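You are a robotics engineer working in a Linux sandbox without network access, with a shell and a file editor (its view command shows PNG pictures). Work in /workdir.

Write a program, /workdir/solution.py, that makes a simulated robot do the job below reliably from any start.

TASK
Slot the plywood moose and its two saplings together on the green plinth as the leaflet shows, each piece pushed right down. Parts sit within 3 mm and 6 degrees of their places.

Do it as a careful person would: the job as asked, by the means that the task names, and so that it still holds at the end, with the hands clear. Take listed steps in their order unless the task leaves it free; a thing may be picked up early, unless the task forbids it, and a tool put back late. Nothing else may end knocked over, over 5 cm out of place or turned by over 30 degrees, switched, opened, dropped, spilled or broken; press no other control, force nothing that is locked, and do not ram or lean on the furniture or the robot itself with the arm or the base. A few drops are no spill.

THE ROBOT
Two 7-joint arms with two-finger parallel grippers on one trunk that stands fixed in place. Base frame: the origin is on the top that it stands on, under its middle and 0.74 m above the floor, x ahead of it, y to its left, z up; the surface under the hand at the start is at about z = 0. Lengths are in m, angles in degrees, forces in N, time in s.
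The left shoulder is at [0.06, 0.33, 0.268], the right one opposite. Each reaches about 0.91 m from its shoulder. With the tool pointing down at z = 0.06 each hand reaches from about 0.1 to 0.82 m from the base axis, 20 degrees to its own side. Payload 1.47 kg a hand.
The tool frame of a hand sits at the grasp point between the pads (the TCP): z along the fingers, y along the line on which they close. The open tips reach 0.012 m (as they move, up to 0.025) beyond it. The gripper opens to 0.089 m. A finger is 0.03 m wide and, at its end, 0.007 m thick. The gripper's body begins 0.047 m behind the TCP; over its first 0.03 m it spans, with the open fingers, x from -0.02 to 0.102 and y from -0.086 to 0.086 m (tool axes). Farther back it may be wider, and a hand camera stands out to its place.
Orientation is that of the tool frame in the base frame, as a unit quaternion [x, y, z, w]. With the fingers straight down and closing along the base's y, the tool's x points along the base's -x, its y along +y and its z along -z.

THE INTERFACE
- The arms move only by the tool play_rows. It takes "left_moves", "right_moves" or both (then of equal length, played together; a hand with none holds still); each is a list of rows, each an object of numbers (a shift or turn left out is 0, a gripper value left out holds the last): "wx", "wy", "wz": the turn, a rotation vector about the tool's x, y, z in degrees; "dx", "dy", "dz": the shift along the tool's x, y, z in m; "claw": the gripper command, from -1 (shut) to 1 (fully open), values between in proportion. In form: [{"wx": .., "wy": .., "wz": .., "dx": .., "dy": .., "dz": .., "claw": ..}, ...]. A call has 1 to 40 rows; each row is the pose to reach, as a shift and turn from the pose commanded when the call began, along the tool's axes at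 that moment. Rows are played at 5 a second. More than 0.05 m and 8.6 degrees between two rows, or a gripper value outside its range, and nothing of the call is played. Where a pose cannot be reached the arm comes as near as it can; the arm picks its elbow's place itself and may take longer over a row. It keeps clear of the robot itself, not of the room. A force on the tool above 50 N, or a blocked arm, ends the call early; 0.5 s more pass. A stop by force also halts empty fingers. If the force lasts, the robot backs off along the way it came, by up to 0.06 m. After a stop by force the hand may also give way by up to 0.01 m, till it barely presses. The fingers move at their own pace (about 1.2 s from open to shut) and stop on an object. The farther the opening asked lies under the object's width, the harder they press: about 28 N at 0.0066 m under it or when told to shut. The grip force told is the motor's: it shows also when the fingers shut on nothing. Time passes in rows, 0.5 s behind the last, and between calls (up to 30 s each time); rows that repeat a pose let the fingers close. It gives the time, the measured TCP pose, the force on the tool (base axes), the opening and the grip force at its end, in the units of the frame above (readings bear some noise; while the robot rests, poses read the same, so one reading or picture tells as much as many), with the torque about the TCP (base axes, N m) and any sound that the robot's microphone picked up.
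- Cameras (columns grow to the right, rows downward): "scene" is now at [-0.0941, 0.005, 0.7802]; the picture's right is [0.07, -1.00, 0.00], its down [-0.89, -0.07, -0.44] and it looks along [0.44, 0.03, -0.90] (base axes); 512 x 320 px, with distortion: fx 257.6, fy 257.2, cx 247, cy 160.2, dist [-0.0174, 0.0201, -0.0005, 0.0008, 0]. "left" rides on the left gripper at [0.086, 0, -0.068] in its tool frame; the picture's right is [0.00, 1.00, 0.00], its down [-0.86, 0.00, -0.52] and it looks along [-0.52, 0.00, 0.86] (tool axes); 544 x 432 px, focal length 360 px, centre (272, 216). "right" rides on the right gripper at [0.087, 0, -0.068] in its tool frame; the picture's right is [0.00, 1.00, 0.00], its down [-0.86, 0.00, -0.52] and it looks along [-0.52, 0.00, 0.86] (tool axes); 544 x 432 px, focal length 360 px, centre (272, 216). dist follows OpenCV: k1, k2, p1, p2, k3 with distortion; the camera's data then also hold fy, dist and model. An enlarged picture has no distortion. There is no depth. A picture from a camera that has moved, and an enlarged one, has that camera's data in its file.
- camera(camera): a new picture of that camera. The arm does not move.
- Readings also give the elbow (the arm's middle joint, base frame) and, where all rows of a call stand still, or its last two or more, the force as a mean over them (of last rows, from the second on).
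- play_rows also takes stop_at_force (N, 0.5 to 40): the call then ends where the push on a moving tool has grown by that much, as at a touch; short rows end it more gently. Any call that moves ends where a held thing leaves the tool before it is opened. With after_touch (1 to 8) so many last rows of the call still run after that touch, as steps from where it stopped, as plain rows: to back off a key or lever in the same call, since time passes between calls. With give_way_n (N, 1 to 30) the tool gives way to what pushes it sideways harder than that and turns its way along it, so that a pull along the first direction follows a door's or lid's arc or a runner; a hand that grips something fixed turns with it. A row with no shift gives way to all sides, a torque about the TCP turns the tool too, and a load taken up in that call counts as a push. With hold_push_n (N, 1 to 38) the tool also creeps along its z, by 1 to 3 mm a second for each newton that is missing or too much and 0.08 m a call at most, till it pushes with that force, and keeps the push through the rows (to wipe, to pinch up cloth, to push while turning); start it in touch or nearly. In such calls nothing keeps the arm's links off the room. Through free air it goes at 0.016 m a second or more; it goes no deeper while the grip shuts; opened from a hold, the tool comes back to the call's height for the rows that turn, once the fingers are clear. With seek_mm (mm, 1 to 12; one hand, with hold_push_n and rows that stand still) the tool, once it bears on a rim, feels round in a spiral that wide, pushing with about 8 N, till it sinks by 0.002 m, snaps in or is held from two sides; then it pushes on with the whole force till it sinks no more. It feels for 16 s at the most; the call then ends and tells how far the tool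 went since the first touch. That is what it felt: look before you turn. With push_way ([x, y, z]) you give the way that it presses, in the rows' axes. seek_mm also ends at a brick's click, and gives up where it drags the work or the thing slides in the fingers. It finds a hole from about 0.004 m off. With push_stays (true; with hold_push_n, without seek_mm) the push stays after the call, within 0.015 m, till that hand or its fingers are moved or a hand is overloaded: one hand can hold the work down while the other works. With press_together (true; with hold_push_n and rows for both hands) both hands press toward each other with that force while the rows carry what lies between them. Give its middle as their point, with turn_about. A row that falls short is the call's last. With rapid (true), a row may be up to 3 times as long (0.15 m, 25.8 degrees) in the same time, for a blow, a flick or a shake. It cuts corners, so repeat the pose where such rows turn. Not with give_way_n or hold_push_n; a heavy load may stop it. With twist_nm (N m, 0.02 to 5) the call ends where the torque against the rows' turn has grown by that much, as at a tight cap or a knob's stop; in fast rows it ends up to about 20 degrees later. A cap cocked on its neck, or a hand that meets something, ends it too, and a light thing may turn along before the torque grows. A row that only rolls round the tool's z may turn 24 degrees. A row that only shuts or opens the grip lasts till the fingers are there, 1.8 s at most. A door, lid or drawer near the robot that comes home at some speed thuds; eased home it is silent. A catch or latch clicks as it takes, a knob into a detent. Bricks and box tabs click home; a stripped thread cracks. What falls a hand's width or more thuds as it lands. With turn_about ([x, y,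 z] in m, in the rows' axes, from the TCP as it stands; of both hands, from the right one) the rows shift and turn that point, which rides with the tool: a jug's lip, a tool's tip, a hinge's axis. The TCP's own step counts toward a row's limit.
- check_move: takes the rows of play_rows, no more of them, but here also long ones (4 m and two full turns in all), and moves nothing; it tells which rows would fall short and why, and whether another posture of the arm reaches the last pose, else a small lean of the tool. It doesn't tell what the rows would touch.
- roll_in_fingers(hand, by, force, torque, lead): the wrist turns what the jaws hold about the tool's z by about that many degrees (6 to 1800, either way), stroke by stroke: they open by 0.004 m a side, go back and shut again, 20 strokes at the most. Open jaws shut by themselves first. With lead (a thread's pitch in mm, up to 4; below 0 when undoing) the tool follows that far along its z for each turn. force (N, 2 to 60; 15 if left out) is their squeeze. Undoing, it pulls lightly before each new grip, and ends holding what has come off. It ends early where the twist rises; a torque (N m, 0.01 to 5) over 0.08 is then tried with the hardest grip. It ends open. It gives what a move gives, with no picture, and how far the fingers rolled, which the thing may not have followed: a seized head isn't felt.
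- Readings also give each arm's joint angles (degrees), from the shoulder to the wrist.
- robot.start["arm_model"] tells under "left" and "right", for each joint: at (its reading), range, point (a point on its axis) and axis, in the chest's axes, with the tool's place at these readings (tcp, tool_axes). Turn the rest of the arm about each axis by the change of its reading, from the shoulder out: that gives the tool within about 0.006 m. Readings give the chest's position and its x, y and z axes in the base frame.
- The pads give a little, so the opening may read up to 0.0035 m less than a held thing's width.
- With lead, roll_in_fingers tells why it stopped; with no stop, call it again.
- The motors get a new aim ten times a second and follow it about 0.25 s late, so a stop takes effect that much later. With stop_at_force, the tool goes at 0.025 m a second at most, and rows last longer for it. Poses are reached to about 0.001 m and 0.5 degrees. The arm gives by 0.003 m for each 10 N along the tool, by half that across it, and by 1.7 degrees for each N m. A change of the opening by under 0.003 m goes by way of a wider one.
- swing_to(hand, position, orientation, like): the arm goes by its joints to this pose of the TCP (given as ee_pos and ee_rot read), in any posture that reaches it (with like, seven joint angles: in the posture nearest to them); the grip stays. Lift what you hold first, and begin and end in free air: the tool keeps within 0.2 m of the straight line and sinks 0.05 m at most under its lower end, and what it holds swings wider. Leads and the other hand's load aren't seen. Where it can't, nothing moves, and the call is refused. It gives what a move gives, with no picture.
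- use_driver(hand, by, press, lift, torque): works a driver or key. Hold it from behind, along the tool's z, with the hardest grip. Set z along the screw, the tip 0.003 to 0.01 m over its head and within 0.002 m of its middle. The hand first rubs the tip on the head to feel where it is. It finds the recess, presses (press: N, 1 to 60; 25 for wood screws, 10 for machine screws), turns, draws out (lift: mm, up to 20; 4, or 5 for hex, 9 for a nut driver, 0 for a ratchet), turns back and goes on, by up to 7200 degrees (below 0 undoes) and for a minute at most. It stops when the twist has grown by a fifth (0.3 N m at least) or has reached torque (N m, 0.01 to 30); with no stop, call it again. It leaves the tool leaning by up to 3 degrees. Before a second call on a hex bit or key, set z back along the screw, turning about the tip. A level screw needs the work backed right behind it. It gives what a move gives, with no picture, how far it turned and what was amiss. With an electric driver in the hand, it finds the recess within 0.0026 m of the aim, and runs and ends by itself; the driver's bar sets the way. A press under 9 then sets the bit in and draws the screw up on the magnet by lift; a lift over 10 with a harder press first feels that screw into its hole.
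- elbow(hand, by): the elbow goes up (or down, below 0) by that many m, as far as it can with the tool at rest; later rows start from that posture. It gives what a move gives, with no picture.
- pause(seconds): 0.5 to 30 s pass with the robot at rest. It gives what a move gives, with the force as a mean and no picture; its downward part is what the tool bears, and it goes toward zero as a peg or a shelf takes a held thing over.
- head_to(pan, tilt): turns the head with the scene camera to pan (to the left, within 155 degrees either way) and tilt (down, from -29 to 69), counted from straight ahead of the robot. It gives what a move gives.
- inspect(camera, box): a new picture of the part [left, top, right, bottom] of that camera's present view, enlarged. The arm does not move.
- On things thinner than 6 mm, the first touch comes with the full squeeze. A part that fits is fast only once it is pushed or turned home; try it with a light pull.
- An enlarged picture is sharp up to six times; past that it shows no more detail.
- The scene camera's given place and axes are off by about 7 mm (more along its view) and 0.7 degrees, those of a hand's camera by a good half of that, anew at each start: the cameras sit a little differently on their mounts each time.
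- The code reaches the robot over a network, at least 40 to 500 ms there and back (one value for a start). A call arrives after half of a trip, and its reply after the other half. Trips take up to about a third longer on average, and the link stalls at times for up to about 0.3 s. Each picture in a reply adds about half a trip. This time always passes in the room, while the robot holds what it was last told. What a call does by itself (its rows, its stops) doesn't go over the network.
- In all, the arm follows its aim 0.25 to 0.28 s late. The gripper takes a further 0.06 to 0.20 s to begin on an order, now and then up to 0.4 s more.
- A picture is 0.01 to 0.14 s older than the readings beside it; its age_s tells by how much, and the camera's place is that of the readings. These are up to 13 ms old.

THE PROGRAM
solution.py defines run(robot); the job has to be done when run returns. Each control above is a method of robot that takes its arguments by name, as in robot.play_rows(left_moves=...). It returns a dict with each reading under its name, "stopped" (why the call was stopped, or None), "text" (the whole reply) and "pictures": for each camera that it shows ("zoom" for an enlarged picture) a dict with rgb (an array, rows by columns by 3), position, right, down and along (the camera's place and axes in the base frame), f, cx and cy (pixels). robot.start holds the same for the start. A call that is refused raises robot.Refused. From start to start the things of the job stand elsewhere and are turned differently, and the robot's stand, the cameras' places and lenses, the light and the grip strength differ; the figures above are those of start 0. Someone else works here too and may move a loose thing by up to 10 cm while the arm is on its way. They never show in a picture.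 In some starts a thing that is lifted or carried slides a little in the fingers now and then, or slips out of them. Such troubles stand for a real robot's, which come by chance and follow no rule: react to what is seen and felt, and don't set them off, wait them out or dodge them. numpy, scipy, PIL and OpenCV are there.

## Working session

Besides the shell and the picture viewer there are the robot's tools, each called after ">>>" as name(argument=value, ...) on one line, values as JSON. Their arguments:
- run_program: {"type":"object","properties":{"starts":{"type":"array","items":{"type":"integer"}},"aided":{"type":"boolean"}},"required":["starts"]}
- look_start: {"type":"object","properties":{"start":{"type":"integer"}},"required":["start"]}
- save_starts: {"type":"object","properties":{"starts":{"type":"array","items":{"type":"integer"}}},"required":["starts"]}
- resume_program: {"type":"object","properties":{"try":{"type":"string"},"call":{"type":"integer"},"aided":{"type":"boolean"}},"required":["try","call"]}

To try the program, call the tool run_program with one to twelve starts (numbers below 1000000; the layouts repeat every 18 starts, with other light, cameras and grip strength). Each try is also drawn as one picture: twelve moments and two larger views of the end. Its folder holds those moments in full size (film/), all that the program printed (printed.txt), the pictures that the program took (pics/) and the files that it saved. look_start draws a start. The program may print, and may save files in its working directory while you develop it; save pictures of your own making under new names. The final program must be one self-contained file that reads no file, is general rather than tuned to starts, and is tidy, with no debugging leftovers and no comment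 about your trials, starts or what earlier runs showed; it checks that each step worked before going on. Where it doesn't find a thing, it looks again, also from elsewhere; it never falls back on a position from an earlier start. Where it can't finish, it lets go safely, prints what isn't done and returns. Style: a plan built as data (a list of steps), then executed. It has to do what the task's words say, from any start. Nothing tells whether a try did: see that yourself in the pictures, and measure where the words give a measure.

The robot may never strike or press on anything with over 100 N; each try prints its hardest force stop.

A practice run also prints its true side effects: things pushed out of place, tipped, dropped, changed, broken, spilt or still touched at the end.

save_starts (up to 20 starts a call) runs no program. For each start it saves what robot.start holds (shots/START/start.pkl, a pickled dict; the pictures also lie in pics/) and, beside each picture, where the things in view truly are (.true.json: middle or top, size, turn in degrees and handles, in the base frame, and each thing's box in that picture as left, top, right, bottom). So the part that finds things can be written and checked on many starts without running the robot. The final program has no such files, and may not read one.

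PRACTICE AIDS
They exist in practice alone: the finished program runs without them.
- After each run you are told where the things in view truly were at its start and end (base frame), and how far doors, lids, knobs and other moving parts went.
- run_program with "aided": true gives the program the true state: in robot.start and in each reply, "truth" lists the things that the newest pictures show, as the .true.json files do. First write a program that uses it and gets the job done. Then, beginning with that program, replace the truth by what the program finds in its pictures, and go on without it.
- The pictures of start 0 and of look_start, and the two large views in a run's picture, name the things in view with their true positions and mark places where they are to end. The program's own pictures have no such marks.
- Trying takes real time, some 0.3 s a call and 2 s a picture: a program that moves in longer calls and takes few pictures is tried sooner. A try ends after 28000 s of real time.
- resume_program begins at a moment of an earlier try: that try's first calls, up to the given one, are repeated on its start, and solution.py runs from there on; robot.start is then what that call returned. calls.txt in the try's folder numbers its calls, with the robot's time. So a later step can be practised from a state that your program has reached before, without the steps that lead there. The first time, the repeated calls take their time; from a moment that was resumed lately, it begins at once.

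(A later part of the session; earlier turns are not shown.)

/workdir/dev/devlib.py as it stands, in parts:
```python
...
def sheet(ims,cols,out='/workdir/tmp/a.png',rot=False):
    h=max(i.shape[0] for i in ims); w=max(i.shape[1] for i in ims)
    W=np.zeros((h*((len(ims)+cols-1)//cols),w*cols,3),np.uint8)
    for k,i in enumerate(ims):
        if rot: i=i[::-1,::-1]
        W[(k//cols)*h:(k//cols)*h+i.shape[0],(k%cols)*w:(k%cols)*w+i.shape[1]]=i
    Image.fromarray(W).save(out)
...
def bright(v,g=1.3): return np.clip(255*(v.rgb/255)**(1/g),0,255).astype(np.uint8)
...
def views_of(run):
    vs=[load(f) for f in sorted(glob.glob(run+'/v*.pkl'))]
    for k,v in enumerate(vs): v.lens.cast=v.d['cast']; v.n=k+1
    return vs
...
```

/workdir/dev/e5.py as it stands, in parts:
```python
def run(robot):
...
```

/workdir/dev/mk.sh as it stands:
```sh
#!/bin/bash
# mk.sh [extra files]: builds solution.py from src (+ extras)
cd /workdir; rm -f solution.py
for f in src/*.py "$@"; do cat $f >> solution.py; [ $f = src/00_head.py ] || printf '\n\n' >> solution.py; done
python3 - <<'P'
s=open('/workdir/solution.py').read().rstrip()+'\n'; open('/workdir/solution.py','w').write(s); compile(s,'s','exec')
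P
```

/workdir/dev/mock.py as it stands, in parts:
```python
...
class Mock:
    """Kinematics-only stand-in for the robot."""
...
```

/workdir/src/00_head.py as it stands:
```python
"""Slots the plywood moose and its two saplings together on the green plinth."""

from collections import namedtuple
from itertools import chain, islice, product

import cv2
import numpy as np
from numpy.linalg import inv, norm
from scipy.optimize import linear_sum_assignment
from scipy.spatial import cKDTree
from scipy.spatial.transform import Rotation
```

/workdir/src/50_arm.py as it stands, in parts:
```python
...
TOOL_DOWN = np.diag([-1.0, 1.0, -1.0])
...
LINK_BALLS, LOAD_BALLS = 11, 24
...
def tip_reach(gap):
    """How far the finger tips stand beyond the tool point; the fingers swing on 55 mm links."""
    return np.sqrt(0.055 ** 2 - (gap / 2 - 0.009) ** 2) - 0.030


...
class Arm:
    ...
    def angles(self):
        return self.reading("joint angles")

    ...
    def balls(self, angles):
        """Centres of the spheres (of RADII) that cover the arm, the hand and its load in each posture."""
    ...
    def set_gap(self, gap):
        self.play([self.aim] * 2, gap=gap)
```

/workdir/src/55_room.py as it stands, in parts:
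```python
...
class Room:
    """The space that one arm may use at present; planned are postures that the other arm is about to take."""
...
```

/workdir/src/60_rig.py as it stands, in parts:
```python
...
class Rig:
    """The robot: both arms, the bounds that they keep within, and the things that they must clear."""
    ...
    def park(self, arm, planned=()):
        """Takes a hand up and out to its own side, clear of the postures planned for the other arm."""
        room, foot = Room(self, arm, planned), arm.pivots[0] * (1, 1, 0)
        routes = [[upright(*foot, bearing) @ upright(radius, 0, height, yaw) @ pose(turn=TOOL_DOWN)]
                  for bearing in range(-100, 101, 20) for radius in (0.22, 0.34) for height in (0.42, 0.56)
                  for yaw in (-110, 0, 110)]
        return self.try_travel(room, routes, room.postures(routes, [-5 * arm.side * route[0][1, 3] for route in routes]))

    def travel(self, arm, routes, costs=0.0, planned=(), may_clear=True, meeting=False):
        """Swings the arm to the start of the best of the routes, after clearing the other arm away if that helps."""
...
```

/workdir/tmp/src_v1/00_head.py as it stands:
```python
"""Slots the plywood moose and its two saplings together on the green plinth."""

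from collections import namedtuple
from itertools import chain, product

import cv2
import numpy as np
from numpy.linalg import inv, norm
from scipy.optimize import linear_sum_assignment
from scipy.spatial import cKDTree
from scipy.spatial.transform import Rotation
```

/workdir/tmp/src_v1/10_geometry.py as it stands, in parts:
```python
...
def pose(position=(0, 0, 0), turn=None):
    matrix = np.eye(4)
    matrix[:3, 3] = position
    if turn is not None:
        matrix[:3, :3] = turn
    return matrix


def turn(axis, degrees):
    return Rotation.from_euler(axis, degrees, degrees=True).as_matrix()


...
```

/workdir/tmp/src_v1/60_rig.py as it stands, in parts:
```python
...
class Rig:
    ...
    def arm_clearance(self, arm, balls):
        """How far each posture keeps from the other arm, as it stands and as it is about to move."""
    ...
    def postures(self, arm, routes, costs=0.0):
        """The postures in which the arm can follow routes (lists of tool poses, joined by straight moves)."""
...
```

```bash
cd /workdir; cat src/70_scout.py src/80_build.py
```

```text
# ---------------------------------------------------------------- finding the kit

ON_TABLE = spread((6, 6, 0.3), (0.05, 0.05, 3))
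IN_SLOT = spread((3, 0.5, 0.4), (3, 0.5, 0.6))
FINE = (3, 2, 1, 0.5, 0.3)
HALF_TURN = upright(0, 0, 0, 180)
SURVEY_SPOTS = [(0.36, -0.2), (0.36, 0.2), (0.3, 0.0), (0.3, 0.45), (0.3, -0.42), (0.2, 0.22), (0.2, -0.22)]
ALL_ROUND = (0, 180, 30, -30, 150, -150, 90, -90)


def levelled(place):
    return upright(*place[:2, 3], 0, yaw_of(place))


def slot_poses(stand):
    """For each slot of a stand, the ways in which a piece may stand in it."""
    if stand.shape is BODY_HOLDER:
        return [[stand.pose @ way @ pose((-20.3 * MM, 0, 12 * MM)) for way in (np.eye(4), HALF_TURN)]]
    return [[stand.pose @ pose((x * MM, 0, 12 * MM), turn("y", lean) @ turn("z", 90)) for lean in (0, 4.5, -4.5)]
            for x in RACK_SLOTS]


class Scout:
    """Finds the plinth, the stands and the pieces with the hand cameras, and keeps track of them."""

    def __init__(self, rig, pieces):
        self.rig, self.pieces, self.scene = rig, pieces, rig.scene
        self.plinth, self.stands = Part("plinth", PLINTH, np.eye(4)), []

    def group(self, base):
        return [base] + [piece for piece in self.pieces if piece.support is base]

    def look(self, target, distances, headings, pitches, around=None):
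        """A view of the target by whichever free hand can get it, or None."""
        for arm in self.rig.nearest_first(target):
            if not arm.held:
                try:
                    self.rig.aim_camera(arm, target, distances, headings, pitches)
                except NoWay:
                    continue
                return self.rig.picture(arm, around)
        return None

    def survey(self, spots):
        """Views of the table from high above, one spot after another."""
        for spot in spots:
            view = self.look((*spot, 0), (0.6, 0.5), ALL_ROUND, (90, 75, 60))
            if view:
                yield view

    def find_kit(self):
        overviews = list(self.survey(SURVEY_SPOTS[:2]))
        for view in chain(overviews, self.survey(SURVEY_SPOTS * 2)):
            if self.spot_plinth(view) and self.calibrate():
                break
        else:
            raise Trouble("the plinth was not found")
        for view in chain(overviews, self.survey(SURVEY_SPOTS[2:] + SURVEY_SPOTS)):
            self.spot_stands(view)
            if all(piece.support for piece in self.pieces):
                return

    def spot_plinth(self, view):
        starts = search(view, PLINTH, TABLE, count=2)
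        return best_fit([self.plinth], starts, [view], [], ON_TABLE, (4, 2, 1)) > 0.45

    def calibrate(self):
        """Finds how each camera sits on its hand from views all round the plinth."""
        plinth, views = self.plinth, []
        for arm, heading in product(self.rig.arms.values(), (0, 90, 180, 270)):
            try:
                self.rig.aim_camera(arm, plinth.pose[:3, 3] + 0.02 * UP, (0.3, 0.38),
                                    heading + np.array([0, -25, 25]), (60, 75))
            except NoWay:
                continue
            views.append(self.rig.picture(arm, plinth.corners))
        lenses = [arm.lens for arm in self.rig.arms.values()]
        fit([plinth], views, [], ON_TABLE, (12, 9, 6, 4, 3) + FINE, lenses=lenses)
        good = [[view for view in views if view.lens is lens and agreement([plinth], [view], []) > 0.55] for lens in lenses]
        if min(map(len, good)) < 2 or sum(map(len, good)) < len(views) - 1:
            for lens in lenses:
                lens.correction = np.eye(4)
            return False
        for lens, own in zip(lenses, good):
            colours = np.vstack([skin_colours(view, plinth, []) for view in own])
            lens.cast = np.median(tint(colours), axis=0) - tint(GREEN)
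        self.scene.append(plinth)
        return True

    def spot_stands(self, view):
        for name, shape in (("rack", RACK), ("holder", BODY_HOLDER)):
            wanted = [piece for piece in self.pieces if (piece.name == "body") == (shape is BODY_HOLDER)]
            for start in search(view, shape, TABLE) if not all(piece.support for piece in wanted) else []:
                stand, missing = Part(name, shape, start), [piece for piece in wanted if not piece.support]
                taken = any(norm(start[:2, 3] - known.pose[:2, 3]) < 0.085 for known in [self.plinth] + self.stands)
                if missing and not taken and best_fit([stand], [start], [view], self.scene, ON_TABLE, (4, 2, 1)) > 0.3:
                    self.examine(stand, missing)

    def examine(self, stand, missing):
        """Takes a close look at a stand, and adds it to the scene if it holds missing pieces."""
        centre, box = stand.pose[:3, 3] + 0.04 * UP, moved(stand.pose, list(product((-0.14, 0.14), (-0.08, 0.08), (0.05,))))
        views = [self.look(centre, (0.34, 0.4), yaw_of(stand.pose) + aside + np.array([90, -90]), (60, 75), box)
                 for aside in (15, -15)]
        views = [view for view in views if view]
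        best, starts = [], search(views[0], stand.shape, near(stand.pose, 0.12), count=3) if views else []
        for start in starts:
            trial = Part(stand.name, stand.shape, start)
            across = [start @ pose((0, y * MM, 0)) for y in (0, 6, -6, 13, -13, 20, -20)]
            if len(best) < len(slot_poses(trial)) and best_fit([trial], across, views, self.scene, ON_TABLE, (4,) + FINE):
                found = self.identify(trial, missing, views)
                if sum(score for score, _, _ in found) > sum(score for score, _, _ in best):
                    best, stand.pose = found, trial.pose
        for _, piece, place in best:
            piece.pose, piece.support = place, stand
        if best:
            self.stands.append(stand)
            self.scene.extend(self.group(stand))
            self.widen_room(stand)

    def identify(self, stand, missing, views):
        """Which of the missing pieces stand in a stand's slots: (likeness, piece, pose) for each."""
        slots, trials = slot_poses(stand), {}
        for (k, ways), shape in product(enumerate(slots), {piece.shape for piece in missing}):
            trial, scene = Part("trial", shape, ways[0]), self.scene + [stand]
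            trials[k, shape] = best_fit([trial], ways, views, scene, IN_SLOT, (2, 1)), trial.pose
        scores = np.array([[trials[k, piece.shape][0] for piece in missing] for k in range(len(slots))])
        return [(scores[k, n], missing[n], trials[k, missing[n].shape][1])
                for k, n in zip(*linear_sum_assignment(-scores)) if scores[k, n] > 0]

    def widen_room(self, base):
        """Where a thing stands there is room for a hand around it."""
        x, y, _ = base.pose[:3, 3]
        side = "left" if y > 0 else "right"
        self.rig.width[side] = max(self.rig.width[side], abs(y) + 0.24)
        self.rig.front = max(self.rig.front, x + 0.045)

    def confirm(self, base, views):
        """Whether the views show a stand or the plinth about where it was; its pose is brought up to date."""
        return best_fit(self.group(base), [levelled(base.pose)], views, self.scene, ON_TABLE, FINE) > 0.33

    def relocate(self, base):
        """Looks for a stand or the plinth that is no longer where it was."""
        last = levelled(base.pose)
        spots = [last[:2, 3] + shift for shift in ((0, 0), (0, 0.1), (0, -0.1), (-0.08, 0))]
        for view in self.survey(spots):
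            starts = [start @ way for start in search(view, base.shape, near(last, 0.25)) for way in (np.eye(4), HALF_TURN)]
            starts = [start for start in starts if gap_between(last, start)[1] < 90]
            if best_fit(self.group(base), starts, [view], self.scene, ON_TABLE, (4, 2, 1)) > 0.33:
                return
        raise Trouble(f"the {base.name} was not found again")


def near(place, reach):
    return place[:2, 3] + np.array([[-reach], [reach]])
# ---------------------------------------------------------------- the job

# seat: x, y, z of the piece's foot on the plinth (mm) and its turn; depth: how far it slides into its slot;
# hold: where on the piece the finger tips go (x, z); push: the force that takes it right down.
Step = namedtuple("Step", "piece seat depth hold push")
PLAN = [
    Step("sapling", (16, 43, 10, 0), 12, (0, 39), 5),
    Step("sapling", (-16, -43, 10, 0), 12, (0, 39), 5),
    Step("leg", (64, 0, 10, 90), 12, (0, 78), 5),
    Step("leg", (-64, 0, 10, 90), 12, (0, 78), 5),
    Step("body", (0, 0, 80, 0), 34, (32, 40), 5),
    Step("belly rib", (-32, 0, 84, 90), 50, (0, 57), 5),
    Step("belly rib", (0, 0, 84, 90), 51, (0, 57), 5),
    Step("shoulder rib", (32, 0, 78, 90), 68, (0, 72), 5),
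    Step("scarf", (92, 0, 110, 90), 44, (0, 51), 2),
    Step("muzzle", (158, 0, 118, 90), 37, (0, 42), 2),
    Step("antlers", (124, 0, 132, 90), 34, (0, 38), 2),
]
IN_FINGERS = spread((5, 0.3, 5), (0.2, 8, 0.2))
SLIDING = np.array([1, 0, 1, 0, 1, 0])


class Moved(Trouble):
    pass


class Builder:
    """Carries out the steps of the plan."""

    def __init__(self, robot):
        self.rig = Rig(robot)
        self.pieces = [Part(step.piece, PIECES[step.piece]) for step in PLAN]
        self.scout = Scout(self.rig, self.pieces)
        self.plinth, self.scene = self.scout.plinth, self.rig.scene

    def seats(self, step):
        """The poses in which a step's piece is in its place; all but the body fit either way round."""
        seat = self.plinth.pose @ upright(*np.array(step.seat[:3]) * MM, step.seat[3])
        return [seat] if step.piece == "body" else [seat, seat @ HALF_TURN]

    def route(self, piece, place, grip):
        """The tool poses for taking a piece straight down to a place from above everything near it."""
        tops = [part.corners[:, 2].max() for part in self.scene
                if part is not piece and norm(part.corners[:, :2] - place[:2, 3], axis=1).min() < 0.15]
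        return [shifted(place, rise * UP) @ inv(grip) for rise in (max(tops + [0.1]) + 0.03 - place[2, 3], 0)]

    def obstacles(self, piece, place):
        """Points on everything but the piece that is within a hand's reach of a place."""
        points = np.vstack([moved(part.pose, part.shape.cloud) for part in self.scene if part is not piece])
        return points[norm(points[:, :2] - place[:2, 3], axis=1) < 0.2]

    def has_room(self, piece, place, grip, gap):
        """Whether a hand with this grip and opening can come straight down to the piece at a place."""
        points = self.obstacles(piece, place)
        return all(hand_clearance(shifted(place, rise * MM * UP) @ inv(grip), gap, points) > 0.5 * MM for rise in (0, 15, 40))

    def choose_grip(self, step, piece):
        """The best way to both take and place a piece: its cost, the arm, and the piece's pose in the tool's axes."""
        tips = pose((step.hold[0] * MM, 0, step.hold[1] * MM))
        ways = list(product((0, 180), (0, 12, -12, 24, -24)))
        grips = [inv(tips @ pose(turn=turn("z", flip) @ turn("y", tilt) @ TOOL_DOWN) @ pose((0, 0, -tip_reach(PLY * MM))))
                 for flip, tilt in ways]
        seats, options = self.seats(step), [(np.inf, None, None)]
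        roomy = [self.has_room(piece, upright_in_slot(piece), grip, 0.02) for grip in grips]
        fitting = [0 if self.has_room(piece, seat, grip, 0.014) else np.inf for grip in grips for seat in seats]
        for arm in self.rig.arms.values():
            taking = self.rig.postures(arm, [self.route(piece, upright_in_slot(piece), grip) for grip in grips])
            placing = self.rig.postures(arm, [self.route(piece, seat, grip) for grip in grips for seat in seats], fitting)
            across = sum(max(0, 0.05 - arm.side * place[1, 3]) for place in (piece.pose, seats[0]))
            for k, (_, tilt) in enumerate(ways):
                cost = 6 * across + abs(tilt) / 10 + (tilt < 0) / 2 + min((each.cost for each in taking if each.route == k), default=np.inf)
                cost += min((each.cost for each in placing if each.route // len(seats) == k), default=np.inf)
                options.append((cost if roomy[k] else np.inf, arm, grips[k]))
        return min(options, key=lambda option: option[0])

    def fetch(self, step, piece):
        """Lifts a piece out of its stand and gives the arm that holds it."""
        rig, stand = self.rig, piece.support
        cost, arm, grip = self.choose_grip(step, piece)
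        if cost == np.inf:
            raise NoWay(f"no hand can take the {piece.name} to its place")
        arm.set_gap(0.02 + 2 * piece.shape.high[1] * abs(piece.pose[2, 1]))
        rig.travel(arm, [self.route(piece, upright_in_slot(piece), grip)])
        for height in (step.hold[1] * MM - piece.shape.high[1] - 0.02, None):
            around = np.vstack([part.corners for part in self.scout.group(stand)])
            views = [rig.picture(arm, around)]
            if not self.scout.confirm(stand, views):
                raise Moved(stand)
            if not best_fit([piece], [piece.pose], views, self.scene, IN_SLOT, FINE):
                raise Trouble(f"the {piece.name} is not where it was")
            above, at = self.route(piece, upright_in_slot(piece), grip)
            if height is not None:
                arm.glide(shifted(at, -height * UP), rest=2)
        if arm.glide(at, pace=0.004, stop_at_force=6):
            raise Trouble("the fingers met something")
        arm.set_gap(0)
        if abs(arm.gap - PLY * MM) > 3.5 * MM:
            raise Trouble("the fingers missed")
        arm.held, arm.grip, piece.support = piece, grip, None
        arm.glide(shifted(at, 0.02 * UP), pace=0.005, rest=0)
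        arm.glide(above)
        return arm

    def watch(self, arm, step, seat):
        """Takes the free hand to where it sees the held piece's face as it goes into its place."""
        piece, target = arm.held, seat[:3, 3] + (step.depth * MM + 0.01) * UP
        points = moved(shifted(seat, (step.depth + 4) * MM * UP), piece.shape.spaced(60) * (1, 0, 1))
        others = [part for part in self.scout.group(self.plinth)] + arm.solids(shifted(seat, (step.depth + 4) * MM * UP) @ inv(arm.grip))

        def hidden_share(eye):
            hidden = [part.shape.hides(moved(inv(part.pose), eye), moved(inv(part.pose), points)) for part in others]
            return 6 * np.any(hidden, axis=0).mean()

        headings = yaw_of(seat) + np.array([side + aside for aside in (20, -20, 0, 40, -40, 55, -55) for side in (90, -90)])
        distance = 0.2 + (piece.shape.high[0] - piece.shape.low[0]) / 3
        self.rig.aim_camera(self.rig.other(arm), target, (distance, distance + 0.08), headings, (35, 22, 50),
                            hidden_share, may_clear=False)

    def measure(self, arm, step, grip):
        """Looks from both hands at the held piece and at the plinth, and brings both up to date."""
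        piece, seat = arm.held, self.seats(step)[0]
        around = np.vstack([piece.corners, moved(seat, piece.shape.corners * (1.3, 8, 1))])
        views = [self.rig.picture(each, around) for each in self.rig.arms.values()]
        if not self.scout.confirm(self.plinth, views):
            raise Moved(self.plinth)
        squared = arm.tool @ grip @ nudge(step_between(grip, arm.grip) * SLIDING)
        if not best_fit([piece], [squared], views, self.scene, IN_FINGERS, (5,) + FINE):
            raise Trouble("the piece is not seen in the fingers")
        arm.grip = inv(arm.tool) @ piece.pose
        note("measured", mmdeg(step_between(grip, arm.grip)), "plinth", self.plinth.pose[:3, 3] * 1000, yaw_of(self.plinth.pose))

    def place(self, arm, step):
        rig, piece, grip = self.rig, arm.held, arm.grip
        posture = rig.travel(arm, [self.route(piece, seat, grip) for seat in self.seats(step)],
                             [0 if self.has_room(piece, seat, grip, 0.014) else np.inf for seat in self.seats(step)])
        arm.sweep = posture.angles
        self.watch(arm, step, self.seats(step)[posture.route])
        arm.sweep = arm.sweep[:0]

        def raised(height):
            return shifted(self.seats(step)[posture.route], height * MM * UP) @ inv(arm.grip)

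        def offset():
            return step_between(self.seats(step)[posture.route], piece.pose)

        self.measure(arm, step, grip)
        arm.glide(raised(step.depth + 12), rest=0)
        arm.glide(raised(step.depth + 4), pace=0.002, rest=3)
        self.measure(arm, step, grip)
        note("hover", mmdeg(offset()))
        stopped = arm.play([raised(step.depth + 3 - k) for k in range(10)] + [raised(step.depth - 6)], stop_at_force=4)
        note("entry", stopped and stopped[:20], mmdeg(offset()), arm.reading("contact_force"))
        if offset()[2] > (step.depth - 3) * MM:
            stopped = arm.play([arm.aim] * 5, hold_push_n=10, seek_mm=3)
            note("seek", stopped, mmdeg(offset()), arm.reading("contact_force"))
        stopped = arm.glide(shifted(arm.aim, -(offset()[2] + 0.001) * UP), pace=0.002, rest=3, stop_at_force=step.push + 2)
        note("down", stopped and stopped[:20], mmdeg(offset()), arm.reading("contact_force"))
        stopped = arm.play([arm.aim] * 6, hold_push_n=step.push)
        note("push", stopped and stopped[:20], mmdeg(offset()), arm.reading("contact_force"))
        self.measure(arm, step, grip)
        note("seated", mmdeg(offset()))
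        arm.held, piece.support = None, self.plinth
        arm.set_gap(0.014)
        arm.glide(shifted(arm.aim, 0.03 * UP), pace=0.01, rest=0)
        arm.glide(self.route(piece, piece.pose, arm.grip)[0])
        views = [rig.picture(rig.other(arm), np.vstack([part.corners for part in self.scout.group(self.plinth)]))]
        self.scout.confirm(self.plinth, views)
        best_fit([piece], [piece.pose], views, self.scene, spread(1.5, 1.5), FINE)
        note("released", mmdeg(offset()))

    def choose_heading(self):
        """The plinth is the same either way round; the head goes where it has more room."""
        def awkwardness(place):
            self.plinth.pose = place
            waiting = [(step, piece) for step, piece in zip(PLAN, self.pieces) if piece.support in self.scout.stands]
            head = np.vstack([moved(self.seats(step)[0], piece.shape.corners) for step, piece in waiting])
            around = np.vstack([CAMERA_POST] + [piece.corners for _, piece in waiting if piece.name != "body"])
            crowding = 100 * max(0, 0.08 - cKDTree(around).query(head)[0].min())
            return crowding + sum(min(self.choose_grip(step, piece)[0], 50) for step, piece in waiting[-3:])

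        self.plinth.pose = min((self.plinth.pose, self.plinth.pose @ HALF_TURN), key=awkwardness)


def upright_in_slot(piece):
    return upright(*piece.pose[:3, 3], yaw_of(piece.pose))


def run(robot):
    builder = Builder(robot)
    rig = builder.rig
    builder.scout.find_kit()
    builder.choose_heading()
    for step, piece in zip(PLAN, builder.pieces):
        note("STEP", step)
        keep(builder)
        for attempt in range(3):
            try:
                arm = next((arm for arm in rig.arms.values() if arm.held), None) or builder.fetch(step, piece)
                builder.place(arm, step)
                break
            except Dropped as trouble:
                note("DROPPED", trouble, piece.pose[:3, 3], rig.reply["t"])
                keep(builder)
                for arm in rig.arms.values():
                    if arm.held:
                        arm.held = None
                        arm.aim = arm.tool
                        rig.picture(arm)
                        arm.glide(shifted(arm.aim, 0.05 * UP))
                    arm.aim, arm.sweep = arm.tool, arm.sweep[:0]
                builder.scene.remove(piece)
                for heading in (0, 90, 180, 270):
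                    builder.scout.look((*piece.pose[:2, 3], 0.02), (0.4, 0.48), heading + np.array([0, 25, -25]), (60, 75))
                if step.piece in ("leg", "body"):
                    return
                break
            except Trouble as trouble:
                note("TROUBLE", repr(trouble))
                for arm in rig.arms.values():
                    arm.aim, arm.sweep = arm.tool, arm.sweep[:0]
                    if not arm.held and arm.gap < 0.012:
                        arm.set_gap(0.014)
                    if arm.tool[2, 3] < 0.3:
                        arm.glide(shifted(arm.aim, 0.07 * UP), pace=0.005)
                if isinstance(trouble, Moved):
                    builder.scout.relocate(trouble.args[0])
        else:
            return
    for heading in (70, 110, 250, 290):
        builder.scout.look(builder.plinth.pose[:3, 3] + 0.1 * UP, (0.36, 0.44), yaw_of(builder.plinth.pose) + heading + np.array([0, 15, -15]), (25, 40, 55))
    for arm in rig.arms.values():
        rig.park(arm)
```

```bash
cd /workdir; for f in dbg devlib setup mock dry feas e5; do echo "#### $f"; cat dev/$f.py; done; ls runs; nproc; free -g
```

```text
#### dbg

# ---- dev helpers
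import pickle, time, os
np.set_printoptions(precision=3, suppress=True, linewidth=200)
_LOG=open('log.txt','w',buffering=1); _n=[0,0]; _T0=time.time(); _RIG=[None]
def note(*a): print(*a,file=_LOG)
def mmdeg(s): return np.r_[s[:3]*1000,np.degrees(s[3:])].round(1)
_call=Rig.call
def _logged_call(self,control,**k):
    _RIG[0]=self; _n[1]+=1; was={n:a.angles for n,a in self.arms.items()}
    try: r=_call(self,control,**k)
    except Trouble as e: note(f'  [{_n[1]}] REFUSED',control,e); raise
    if control=='swing_to':
        a=self.arms[k['hand']]; note(f"  [{_n[1]}] t={r['t']:.0f}/{time.time()-_T0:.0f} swing {k['hand']}",np.array(k['position']),a.angles.round(),'off',np.abs(a.angles-k['like']).max().round(),r['stopped'] or '')
    elif r.get('stopped') and 'as much as was asked' not in r['stopped'] and 'it sank' not in r['stopped']: note(f'  [{_n[1]}] stopped',control,r['stopped'])
    if control=='play_rows':
        for a in self.arms.values():
            if abs(a.angles[2]-was[a.name][2])>8: note(f'  [{_n[1]}] ELBOW',a.name,was[a.name].round(),a.angles.round())
    import re
    m=re.search(r'[^\n]*(sound|thud|click)[^\n]*',r['text'])
    if m: note(f'  [{_n[1]}] SOUND',m.group(0)[:200])
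    return r
Rig.call=_logged_call
_picture=Rig.picture
def _kept(self,arm,around=None):
    v=_picture(self,arm,around); _n[0]+=1; v.n=_n[0]
    pic=dict(position=v.stated[:3,3],right=v.stated[:3,0],down=v.stated[:3,1],along=v.stated[:3,2],f=v.focal,cx=v.centre[0]+.5,cy=v.centre[1]+.5,rgb=v.rgb.astype(np.uint8))
    pickle.dump(dict(pic=pic,corr=v.lens.correction,cast=v.lens.cast,arm=arm.name,call=_n[1],tool=arm.tool,blockers=[b.pose for b in v.blockers],scene=[(p.name,p.pose) for p in self.scene]),open(f'v{_n[0]:03d}.pkl','wb'))
    return v
Rig.picture=_kept
_best_fit=best_fit
def best_fit(parts,starts,views,scene,doubt,reaches):
    o=parts[0].pose; r=_best_fit(parts,starts,views,scene,doubt,reaches)
    if parts[0].name!='trial': note(f'  [{_n[1]}] fit',parts[0].name,len(parts),'v',[v.n for v in views],f'{r:.2f}',mmdeg(step_between(o,parts[0].pose)) if r else f'({likeness(parts,views,scene):.2f})')
    return r
_ident=Scout.identify
def _identify(self,stand,missing,views):
    r=_ident(self,stand,missing,views); note('  identify',[(p.name,round(float(s),2)) for s,p,_ in r]); return r
Scout.identify=_identify
_cal=Scout.calibrate
def _calibrate(self):
    r=_cal(self); note('  calibrate',r,[(mmdeg(step_between(np.eye(4),a.lens.correction)),a.lens.cast) for a in self.rig.arms.values()],self.plinth.pose[:3,3],yaw_of(self.plinth.pose)); return r
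Scout.calibrate=_calibrate

def keep(b):
    parts=[b.plinth]+b.scout.stands+b.pieces
    d=dict(call=_n[1],parts=[(p.name,p.pose,parts.index(p.support) if p.support else None,p in b.scene) for p in parts],width=b.rig.width,front=b.rig.front,
      arms={n:(a.lens.correction,a.lens.cast,a.aim,parts.index(a.held) if a.held else None,a.grip) for n,a in b.rig.arms.items()},
      start={k:v for k,v in b.rig.robot.start.items() if k in('arm_model','chest position')})
    pickle.dump(d,open(f'state{_n[1]:03d}.pkl','wb'))
#### devlib
import glob,sys,pickle,os
from PIL import Image
for f in sorted(glob.glob('/workdir/src/*.py')): exec(compile(open(f).read(),f,'exec'))
np.set_printoptions(precision=3,suppress=True,linewidth=160)
def draw(view,parts,scene,scale=1,gain=1.3,reach=0.5e-3):
    im=np.clip(255*(view.rgb/255)**(1/gain),0,255).astype(np.uint8)
    im=cv2.resize(im,None,fx=scale,fy=scale,interpolation=cv2.INTER_CUBIC)
    p,t=visible_edges(view,parts,scene)
    if len(p)>4:
        n,o,w=match_edges(view,p,t,reach); px,_=view.project(p); ppm=pixels_per_metre(view,p)
        for q,oo,ww in zip(px,o,w):
            ok=ww>0.2 and abs(oo)<max(0.8,0.3e-3*ppm)
            c=((q+0.5)*scale-0.5).round().astype(int)
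            im[max(c[1],0):c[1]+1+(scale>1),max(c[0],0):c[0]+1+(scale>1)]=(0,255,255) if ok else (255,0,255)
    return im
def sheet(ims,cols,out='/workdir/tmp/a.png',rot=False):
    h=max(i.shape[0] for i in ims); w=max(i.shape[1] for i in ims)
    W=np.zeros((h*((len(ims)+cols-1)//cols),w*cols,3),np.uint8)
    for k,i in enumerate(ims):
        if rot: i=i[::-1,::-1]
        W[(k//cols)*h:(k//cols)*h+i.shape[0],(k%cols)*w:(k%cols)*w+i.shape[1]]=i
    Image.fromarray(W).save(out)
def load(path,lens=None):
    d=pickle.load(open(path,'rb'))
    if lens is None:
        lens=Lens(); lens.correction=d.get('corr',np.eye(4))
    v=View(d['pic'],d['pic']['position'],lens); v.d=d
    shapes=[PAD,PAD,FINGER_BACK,FINGER_BACK]+[PAD,PAD,FINGER_BACK,FINGER_BACK,GRIPPER_BODY,CAMERA_HOUSING]
    if len(d['blockers'])==10: v.blockers=[Part('hand',s,p) for s,p in zip(shapes,d['blockers'])]
    return v
def bright(v,g=1.3): return np.clip(255*(v.rgb/255)**(1/g),0,255).astype(np.uint8)
def mmdeg(s): return np.r_[s[:3]*1000,np.degrees(s[3:])].round(2)
ORDER={'rackL':['leg','belly rib','shoulder rib','leg','belly rib'],'rackR':['sapling','scarf','sapling','muzzle','antlers']}
def truth_groups(s):
    from layouts import layout
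    L,th=layout(s%18); G={}
    G['plinth']=[Part('plinth',PLINTH,upright(*L['plinth'][:2],0,L['plinth'][2]))]
    for r in ORDER:
        T=upright(*L[r][:2],0,L[r][2]); G[r]=[Part('rack',RACK,T)]
        for u,n in zip(RACK_SLOTS,ORDER[r]):
            G[r].append(Part(n,PIECES[n],T@pose((u*MM-(n=='leg')*.0005,0,.012),turn('y',5*(n=='leg'))@turn('z',90))))
    T=upright(*L['body'][:2],0,L['body'][2])
    G['holder']=[Part('holder',BODY_HOLDER,T@pose((-.0262,0,0))),Part('body',PIECES['body'],T@pose((-.0465,0,.012)))]
    return G
SHAPES=dict(PIECES,plinth=PLINTH,rack=RACK,holder=BODY_HOLDER)
def scene_of(v): return [Part(n,SHAPES[n],p) for n,p in v.d['scene']]
def views_of(run):
    vs=[load(f) for f in sorted(glob.glob(run+'/v*.pkl'))]
    for k,v in enumerate(vs): v.lens.cast=v.d['cast']; v.n=k+1
    return vs
def face_map(v,part,scale=6,margin=8,side=None):
    """the view rectified onto the part's camera-facing face, with the outline drawn"""
    sh=part.shape; lo,hi=sh.low/MM-margin,sh.high/MM+margin
    y=np.sign(moved(inv(part.pose),v.camera[:3,3])[1])*sh.half
    X,Z=np.meshgrid(np.arange(lo[0],hi[0],1/scale),np.arange(hi[1],lo[1],-1/scale))
    px,_=v.project(moved(part.pose,np.dstack([X*MM,X*0+y,Z*MM])))
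    im=cv2.remap(np.clip(255*(v.rgb/255)**(1/1.6),0,255).astype(np.uint8),px.astype(np.float32),None,cv2.INTER_CUBIC)
    for x,z in sh.rim/MM: cv2.circle(im,(int(round((x-lo[0])*scale)),int(round((hi[1]-z)*scale))),1,(0,255,255),-1)
    return im
#### setup
import sys,time; sys.path.insert(0,'/workdir/dev')
from devlib import *
from mock import Mock
def setup(s,robot=None):
    b=Builder(robot or Mock(s)); G=truth_groups(s)
    b.plinth.pose=G['plinth'][0].pose; b.scene.append(b.plinth)
    for k in ('rackL','rackR','holder'):
        st=G[k][0]; b.scout.stands.append(st)
        for q in G[k][1:]:
            p=next(p for p in b.pieces if p.name==q.name and not p.support); p.pose,p.support=q.pose,st
        b.scene.extend(b.scout.group(st)); b.scout.widen_room(st)
    return b
import devlib
def blind():
    devlib.best_fit=lambda *a,**k: 0.7
    devlib.note=lambda *a: None
    devlib.keep=lambda *a: None
_setup=setup
def setup(s):
    m=Mock(s); b=_setup(s,m); m.rig=b.rig; return b
#### mock
import pickle, numpy as np
from scipy.spatial.transform import Rotation
class Mock:
    """Kinematics-only stand-in for the robot."""
    class Refused(Exception): pass
    def __init__(s,n):
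        s.start=pickle.load(open(f'/workdir/shots/{n}/start.pkl','rb')); s.state=dict(s.start); s.rig=None; s.calls=0; s.swings=0; s.log=[]; s.width=0.006
    def _set(s,hand,tool,like):
        arm=s.rig.arms[hand]; a,f=arm.solve(tool[None],np.array([like],float))
        if not f[0] or (a[0]<arm.limits[:,0]).any() or (a[0]>arm.limits[:,1]).any(): s.log.append(('UNREACHED',hand,a[0].round(),tool[:3,3].round(3)))
        s.state=dict(s.state); s.state[hand+'_joint angles']=a[0]; s.state[hand+'_ee_pos']=tool[:3,3]; s.state[hand+'_ee_rot']=Rotation.from_matrix(tool[:3,:3]).as_quat()
    def _reply(s,**k): s.calls+=1; return dict(s.state,stopped=None,text='',**k)
    def swing_to(s,hand,position,orientation,like):
        T=np.eye(4); T[:3,3]=position; T[:3,:3]=Rotation.from_quat(orientation).as_matrix(); s._set(hand,T,like); s.swings+=1; return s._reply()
    def play_rows(s,left_moves=None,right_moves=None,**o):
        for hand,rows in (('left',left_moves),('right',right_moves)):
            if rows:
                arm=s.rig.arms[hand]; T0=arm.aim
                for r in rows[3::4]+rows[-1:]:
                    D=np.eye(4); D[:3,3]=[r[k] for k in('dx','dy','dz')]; D[:3,:3]=Rotation.from_rotvec([r[k] for k in('wx','wy','wz')],degrees=True).as_matrix()
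                    s._set(hand,T0@D,s.state[hand+'_joint angles'])
                if 'claw' in r: s.state[hand+'_finger_gap']=max(s.width,(r['claw']+1)/2*.089)
        return s._reply()
    def pause(s,**k): return s._reply()
    def camera(s,camera,**k):
        r=s._reply(); r['pictures']={camera:s.start['pictures'][camera]}; return r
    inspect=camera
#### dry
import sys; sys.path.insert(0,'dev')
from setup import *
blind()
for s in map(int,sys.argv[1:]) if sys.argv[1:] else range(18):
    t=time.time(); b=setup(s); b.choose_heading(); out=[]
    for step,p in zip(PLAN,b.pieces):
        n=b.rig.robot.swings
        try:
            arm=b.fetch(step,p); b.place(arm,step); out.append(f'{arm.name[0]}{b.rig.robot.swings-n}')
        except Trouble as e:
            import traceback; out.append('['+','.join(f.name for f in traceback.extract_tb(e.__traceback__)[1:3])+' '+str(e)[4:9]+']')
            for a in b.rig.arms.values(): a.held=None; a.sweep=a.sweep[:0]
            p.pose=b.seats(step)[0]; p.support=b.plinth
    print(s,' '.join(out),f'{time.time()-t:.0f}s',b.rig.robot.log[:2],flush=True)
#### feas
import sys; sys.path.insert(0,'dev')
from setup import *
for s in range(18):
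    t=time.time(); b=setup(s)
    b.choose_heading(); out=[]
    for step,p in zip(PLAN,b.pieces):
        c,arm,g=b.choose_grip(step,p); out.append(f"{arm.name[0]}{np.degrees(np.arcsin(g[0,2])):+03.0f}:{c:4.1f}" if arm else 'XXX')
        p.pose=b.seats(step)[0]; p.support=b.plinth
    print(s,f'{yaw_of(b.plinth.pose):5.0f}',' '.join(out),f'{time.time()-t:.1f}s')
#### e5
def run(robot):
    rig=Rig(robot); L,R=rig.arms['left'],rig.arms['right']
    P=pose((0.3,0.0,0.27),turn('x',45))      # piece frame: z toward the right arm and up, y toward the left arm and up
    for w,zc,top in ((0.054,0.030,0.057),(0.036,0.022,0.042)):
        giver=P@pose((0,-0.0025,zc),np.c_[(0,0,-1.),(1.,0,0),(0,-1.,0)])@pose((0,0,-tip_reach(w)))
        taker=P@pose((0,0,top),TOOL_DOWN)@pose((0,0,-tip_reach(0.006)))
        R.set_gap(0.022); L.set_gap(w)
        rig.park(R)
        rig.travel(L,[[giver]])
        rig.travel(R,[[taker@pose((0,0,-0.12))]],may_clear=False)
        for back in (0.06,0.03,0.015,0.0,-0.005,-0.01):
            goal=taker@pose((0,0,-back)); st=R.glide(goal,pace=0.01,rest=3)
            note(w,back,st,mmdeg(step_between(goal,R.tool)),mmdeg(step_between(giver,L.tool)),R.reading('contact_force'),rig.reply['text'][-300:] if st or gap_between(goal,R.tool)[0]>0.003 else '')
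        R.set_gap(0.006); note('closed',R.gap,R.reading('contact_force'))
        rig.picture(L); rig.picture(R)
        R.glide(taker@pose((0,0,-0.12)))
002_start12
003_start12
004_start12
005_start12
006_start13
007_start12
008_start12
009_start14
010_start1
010_start11
010_start16
010_start2
010_start4
010_start6
010_start7
010_start9
011_start14
012_start0
012_start1
013_start0
013_start1
013_start2
013_start3
013_start4
013_start5
014_start0
2
               total        used        free      shared  buff/cache   available
Mem:               3           0           3           0           0           3
Swap:              0           0           0
```

```bash
cd /workdir; python3 - <<'P'
s=open('dev/e5.py').read()
s=s.replace("rig.travel(R,[[taker@pose((0,0,-0.12))]],may_clear=False)","rig.travel(R,[[taker@pose((0,0,-0.12)),taker]],may_clear=False,meeting=True)")
open('dev/e5.py','w').write(s)
P
cat > tmp/t5.py <<'P'
import sys; sys.path.insert(0,'dev')
from setup import *
import devlib
devlib.note=print
m=Mock(0); R0=devlib.Rig
def mk(r):
    x=R0(r); m.rig=x; return x
devlib.Rig=mk
exec(open('dev/e5.py').read(),devlib.__dict__)
t=time.time(); devlib.run(m); print(m.log,m.swings,time.time()-t)
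P
python3 tmp/t5.py 2>&1 | tail -20
```

```text
Traceback (most recent call last):
  File "/workdir/tmp/t5.py", line 10, in <module>
    t=time.time(); devlib.run(m); print(m.log,m.swings,time.time()-t)
                   ~~~~~~~~~~^^^
  File "<string>", line 10, in run
  File "/workdir/src/60_rig.py", line 81, in travel
    raise NoWay(f"the {arm.name} arm finds no clear way")
devlib.NoWay: the right arm finds no clear way
```

```bash
cd /workdir; cat > tmp/t6.py <<'P'
import sys; sys.path.insert(0,'dev')
from setup import *
m=Mock(0); rig=Rig(m); m.rig=rig; L,R=rig.arms['left'],rig.arms['right']
for n,a in rig.arms.items(): print(n,a.limits.T, a.pivots[0])
for x in (0.25,0.3,0.35):
  for z in (0.2,0.27,0.35):
   for yaw in (0,):
    P=pose((x,0.0,z),turn('z',yaw)@turn('x',45))
    w,zc,top=0.054,0.030,0.057
    giver=P@pose((0,-0.0025,zc),np.c_[(0,0,-1.),(1.,0,0),(0,-1.,0)])@pose((0,0,-tip_reach(w)))
    for fl in (0,180):
        taker=P@pose((0,0,top),turn('z',fl)@TOOL_DOWN)@pose((0,0,-tip_reach(0.006)))
        R.set_gap(0.022); L.set_gap(w)
        rig.park(R)
        try: rig.travel(L,[[giver]])
        except NoWay: print('no giver'); continue
        room=Room(rig,R)
        ps=room.postures([[taker@pose((0,0,-0.12)),taker]],meeting=True)
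        print(x,z,fl,L.angles.round(),[(p.angles[0].round(),round(p.cost,1),round(p.crowding,1)) for p in ps[:2]])
        if ps:
            b=R.balls(ps[0].angles); print('   ',room.arm_clearance(b[:1]),room.arm_clearance(b[1:,:LINK_BALLS+2]))
P
python3 tmp/t6.py 2>&1 | tail -50
```

```text
left [[-175. -116. -175.   -3. -175.  -95. -175.]
 [ 175.  118.  175.  181.  175.  178.  175.]] [0.06  0.33  0.268]
right [[-175. -116. -175.   -3. -175.  -95. -175.]
 [ 175.  118.  175.  181.  175.  178.  175.]] [ 0.06  -0.33   0.268]
0.25 0.2 0 [  3. -49.  40. 158.  82.  61.  85.] []
0.25 0.2 180 [  3. -49.  40. 158.  82.  61.  85.] [(array([-41., -68.,  20., 150.,  61., 116., -18.]), np.float64(1.7), np.float64(0.0))]
    [0.129] [0.179]
0.25 0.27 0 [-14. -63.  40. 151.  80.  84.  91.] []
0.25 0.27 180 [-14. -63.  40. 151.  80.  84.  91.] [(array([-59., -67.,  20., 136.,  64., 134., -20.]), np.float64(1.8), np.float64(0.0))]
    [0.129] [0.179]
no giver
no giver
0.3 0.2 0 [ -3. -37.  40. 152.  79.  58.  79.] []
0.3 0.2 180 [ -3. -37.  40. 152.  79.  58.  79.] [(array([-29., -53.,  20., 146.,  59.,  99., -16.]), np.float64(0.7), np.float64(0.0))]
    [0.129] [0.179]
0.3 0.27 0 [-14. -48.  40. 145.  76.  75.  86.] []
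0.3 0.27 180 [-14. -48.  40. 145.  76.  75.  86.] [(array([-38., -52.,  20., 134.,  60., 111., -12.]), np.float64(0.6), np.float64(0.0))]
    [0.129] [0.179]
0.3 0.35 0 [-35. -60.  40. 134.  79. 100.  90.] []
0.3 0.35 180 [-35. -60.  40. 134.  79. 100.  90.] [(array([-47., -48.,  20., 118.,  63., 122.,  -8.]), np.float64(0.6), np.float64(0.0))]
    [0.129] [0.179]
0.35 0.2 0 [ -7. -25.  40. 145.  74.  54.  76.] [(array([-67., -59.,  40., 137.,  72., 121., 152.]), np.float64(2.4), np.float64(0.0))]
    [0.129] [0.179]
0.35 0.2 180 [ -7. -25.  40. 145.  74.  54.  76.] [(array([-24., -40.,  20., 140.,  57.,  90., -16.]), np.float64(0.5), np.float64(0.0)), (array([-67., -59.,  40., 137.,  72., 121., -28.]), np.float64(1.4), np.float64(0.0))]
    [0.129] [0.179]
0.35 0.27 0 [-14. -34.  40. 139.  71.  68.  84.] []
0.35 0.27 180 [-14. -34.  40. 139.  71.  68.  84.] [(array([-30., -40.,  20., 129.,  57., 100., -10.]), np.float64(0.5), np.float64(0.0))]
    [0.129] [0.179]
0.35 0.35 0 [-25. -40.  40. 128.  70.  83.  90.] []
0.35 0.35 180 [-25. -40.  40. 128.  70.  83.  90.] [(array([-35., -36.,  20., 114.,  58., 109.,  -4.]), np.float64(0.5), np.float64(0.0))]
    [0.129] [0.179]
```

```bash
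cd /workdir; sed -i "s/taker=P@pose((0,0,top),TOOL_DOWN)/taker=P@pose((0,0,top),turn('z',180)@TOOL_DOWN)/" dev/e5.py; python3 tmp/t5.py 2>&1 | tail -3; dev/mk.sh dev/dbg.py dev/e5.py
```

```text
0.036 -0.01 None [ 0.  0. -0.  0.  0. -0.] [ 0.  0.  0.  0. -0.  0.] [-0.3 -0.3  0.4] 
closed 0.006 [-0.3 -0.3  0.4]
[] 7 0.7344563007354736
```

>>> run_program(starts=[0])

```text
start 0: the program ran to its end; ended at 50 s after 31 calls; force stops 0; side effects: none; picture: runs/015_start0/film.png
truly, at the start (base frame, m): oval plinth middle [0.202, 0.037, 0.011], turned 75.0 degrees; leg piece middle [0.238, 0.364, 0.064], turned -75.0 degrees; leg piece middle [0.267, 0.253, 0.064], turned -75.0 degrees; belly rib middle [0.247, 0.331, 0.046], turned -75.0 degrees; belly rib middle [0.276, 0.22, 0.046], turned -75.0 degrees; shoulder rib middle [0.256, 0.294, 0.055], turned -75.0 degrees; moose scarf middle [0.323, -0.193, 0.043], turned -68.0 degrees; antler piece middle [0.367, -0.299, 0.056], turned -68.0 degrees; moose muzzle middle [0.352, -0.264, 0.038], turned -68.0 degrees; fir sapling middle [0.309, -0.158, 0.044], turned -68.0 degrees; fir sapling middle [0.338, -0.228, 0.044], turned -68.0 degrees; moose body middle [0.396, 0.039, 0.055], turned -70.0 degrees; leaflet middle [0.584, 0.017, 0.133], turned -92.0 degrees; narrow slotted holder middle [0.387, 0.063, 0.013], turned -70.0 degrees; slotted holder middle [0.338, -0.228, 0.013], turned -68.0 degrees; slotted holder middle [0.256, 0.294, 0.013], turned -75.0 degrees
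truly, at the end (base frame, m): oval plinth middle [0.202, 0.037, 0.011], turned 75.0 degrees; leg piece middle [0.238, 0.364, 0.064], turned -75.0 degrees; leg piece middle [0.267, 0.253, 0.064], turned -75.0 degrees; belly rib middle [0.247, 0.331, 0.046], turned -75.0 degrees; belly rib middle [0.276, 0.22, 0.046], turned -75.0 degrees; shoulder rib middle [0.256, 0.294, 0.055], turned -75.0 degrees; moose scarf middle [0.323, -0.193, 0.043], turned -68.0 degrees; antler piece middle [0.367, -0.299, 0.056], turned -68.0 degrees; moose muzzle middle [0.352, -0.264, 0.038], turned -68.0 degrees; fir sapling middle [0.309, -0.158, 0.044], turned -68.0 degrees; fir sapling middle [0.338, -0.228, 0.044], turned -68.0 degrees; moose body middle [0.396, 0.039, 0.055], turned -70.0 degrees; narrow slotted holder middle [0.387, 0.063, 0.013], turned -70.0 degrees; leaflet middle [0.584, 0.017, 0.133], turned -92.0 degrees; slotted holder middle [0.338, -0.228, 0.013], turned -68.0 degrees; slotted holder middle [0.256, 0.294, 0.013], turned -75.0 degrees
```

```bash
cd /workdir; cat runs/015_start0/log.txt; python3 - <<'P'
import sys; sys.path.insert(0,'dev')
from devlib import *
vs=views_of('runs/015_start0'); sheet([bright(v) for v in vs],2)
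P
```

```text
  [3] t=6/5 swing right [ 0.4  -0.33  0.42] [-26. -26.  18. 108.   8.  96. -78.] off 3.0 
  [4] t=8/7 swing left [0.362 0.188 0.251] [  1. -24.  13. 135.  19.  75. -94.] off 0.0 
  [5] t=12/10 swing left [ 0.3   -0.007  0.305] [-15. -48.  41. 145.  76.  76.  86.] off 1.0 
  [6] t=15/11 swing right [ 0.3   -0.143  0.413] [-37. -52.  20. 134.  59. 110. -12.] off 1.0 
0.054 0.06 None [-0.3 -0.4 -0.1 -0.1 -0.1 -0.2] [ 0.4  0.3 -0.1  0.1  0.   0. ] [-0.9 -0.2  0.3] 
0.054 0.03 None [-0.  -1.2  0.3 -0.1 -0.2 -0.2] [ 0.4  0.3 -0.2  0.1  0.   0. ] [-0.3 -0.7 -0.1] 
0.054 0.015 None [ 0.5 -0.5  0.  -0.1 -0.1 -0.2] [ 0.4  0.3 -0.1  0.1  0.   0. ] [-0.1 -0.2 -0.5] 
0.054 0.0 None [ 0.1 -0.4  0.  -0.1 -0.1 -0.2] [ 0.4  0.3 -0.1  0.1  0.   0. ] [-0.1  0.1  0.2] 
0.054 -0.005 None [-0.  -0.6 -0.  -0.1 -0.1 -0.2] [ 0.4  0.3 -0.1  0.1  0.   0. ] [ 0.  -0.7  0. ] 
0.054 -0.01 None [ 0.   0.5  0.3 -0.1 -0.2 -0.2] [ 0.4  0.3 -0.1  0.1  0.   0. ] [ 0.   0.1 -0.2] 
closed 0.0059 [ 0.8 -0.2  0.5]
  [16] ELBOW right [-32. -60.  37. 146.  76.  98. -11.] [-36. -52.  19. 134.  59. 110. -12.]
  [19] t=33/27 swing right [ 0.28 -0.33  0.42] [-44. -51.  20. 121.  16. 108.  43.] off 1.0 
  [20] t=34/27 swing left [ 0.3   -0.     0.301] [-15. -49.  40. 146.  76.  76.  85.] off 0.0 
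  [21] t=36/28 swing right [ 0.3   -0.132  0.402] [-33. -52.  20. 136.  60. 107. -11.] off 0.0 
0.036 0.06 None [-0.   0.1 -1.  -0.1  0.2  0.2] [-0.1 -0.2 -0.3  0.1  0.   0. ] [0.4 0.5 0.3] 
0.036 0.03 None [-0.  -1.  -0.1  0.   0.2  0.2] [-0.1 -0.2 -0.2  0.1  0.   0. ] [-0.1 -0.4  0.4] 
0.036 0.015 None [ 0.7  0.1 -0.6  0.   0.2  0.2] [-0.1 -0.2 -0.2  0.1  0.   0. ] [-0.3  0.5  0. ] 
0.036 0.0 None [ 0.   0.2 -0.6  0.   0.2  0.2] [-0.1 -0.2 -0.2  0.1  0.   0. ] [-0.2  0.2  0. ] 
0.036 -0.005 None [ 0.6  0.2 -0.2  0.   0.2  0.2] [-0.1 -0.2 -0.2  0.1  0.   0. ] [0.  0.4 0.6] 
0.036 -0.01 None [0.4 0.1 0.2 0.  0.2 0.2] [-0.1 -0.2 -0.2  0.1  0.   0. ] [ 0.2 -0.5  0.3] 
closed 0.0056 [0.8 0.2 0. ]
  [31] ELBOW right [-29. -58.  39. 147.  77.  93. -10.] [-33. -52.  20. 136.  60. 106. -11.]
```

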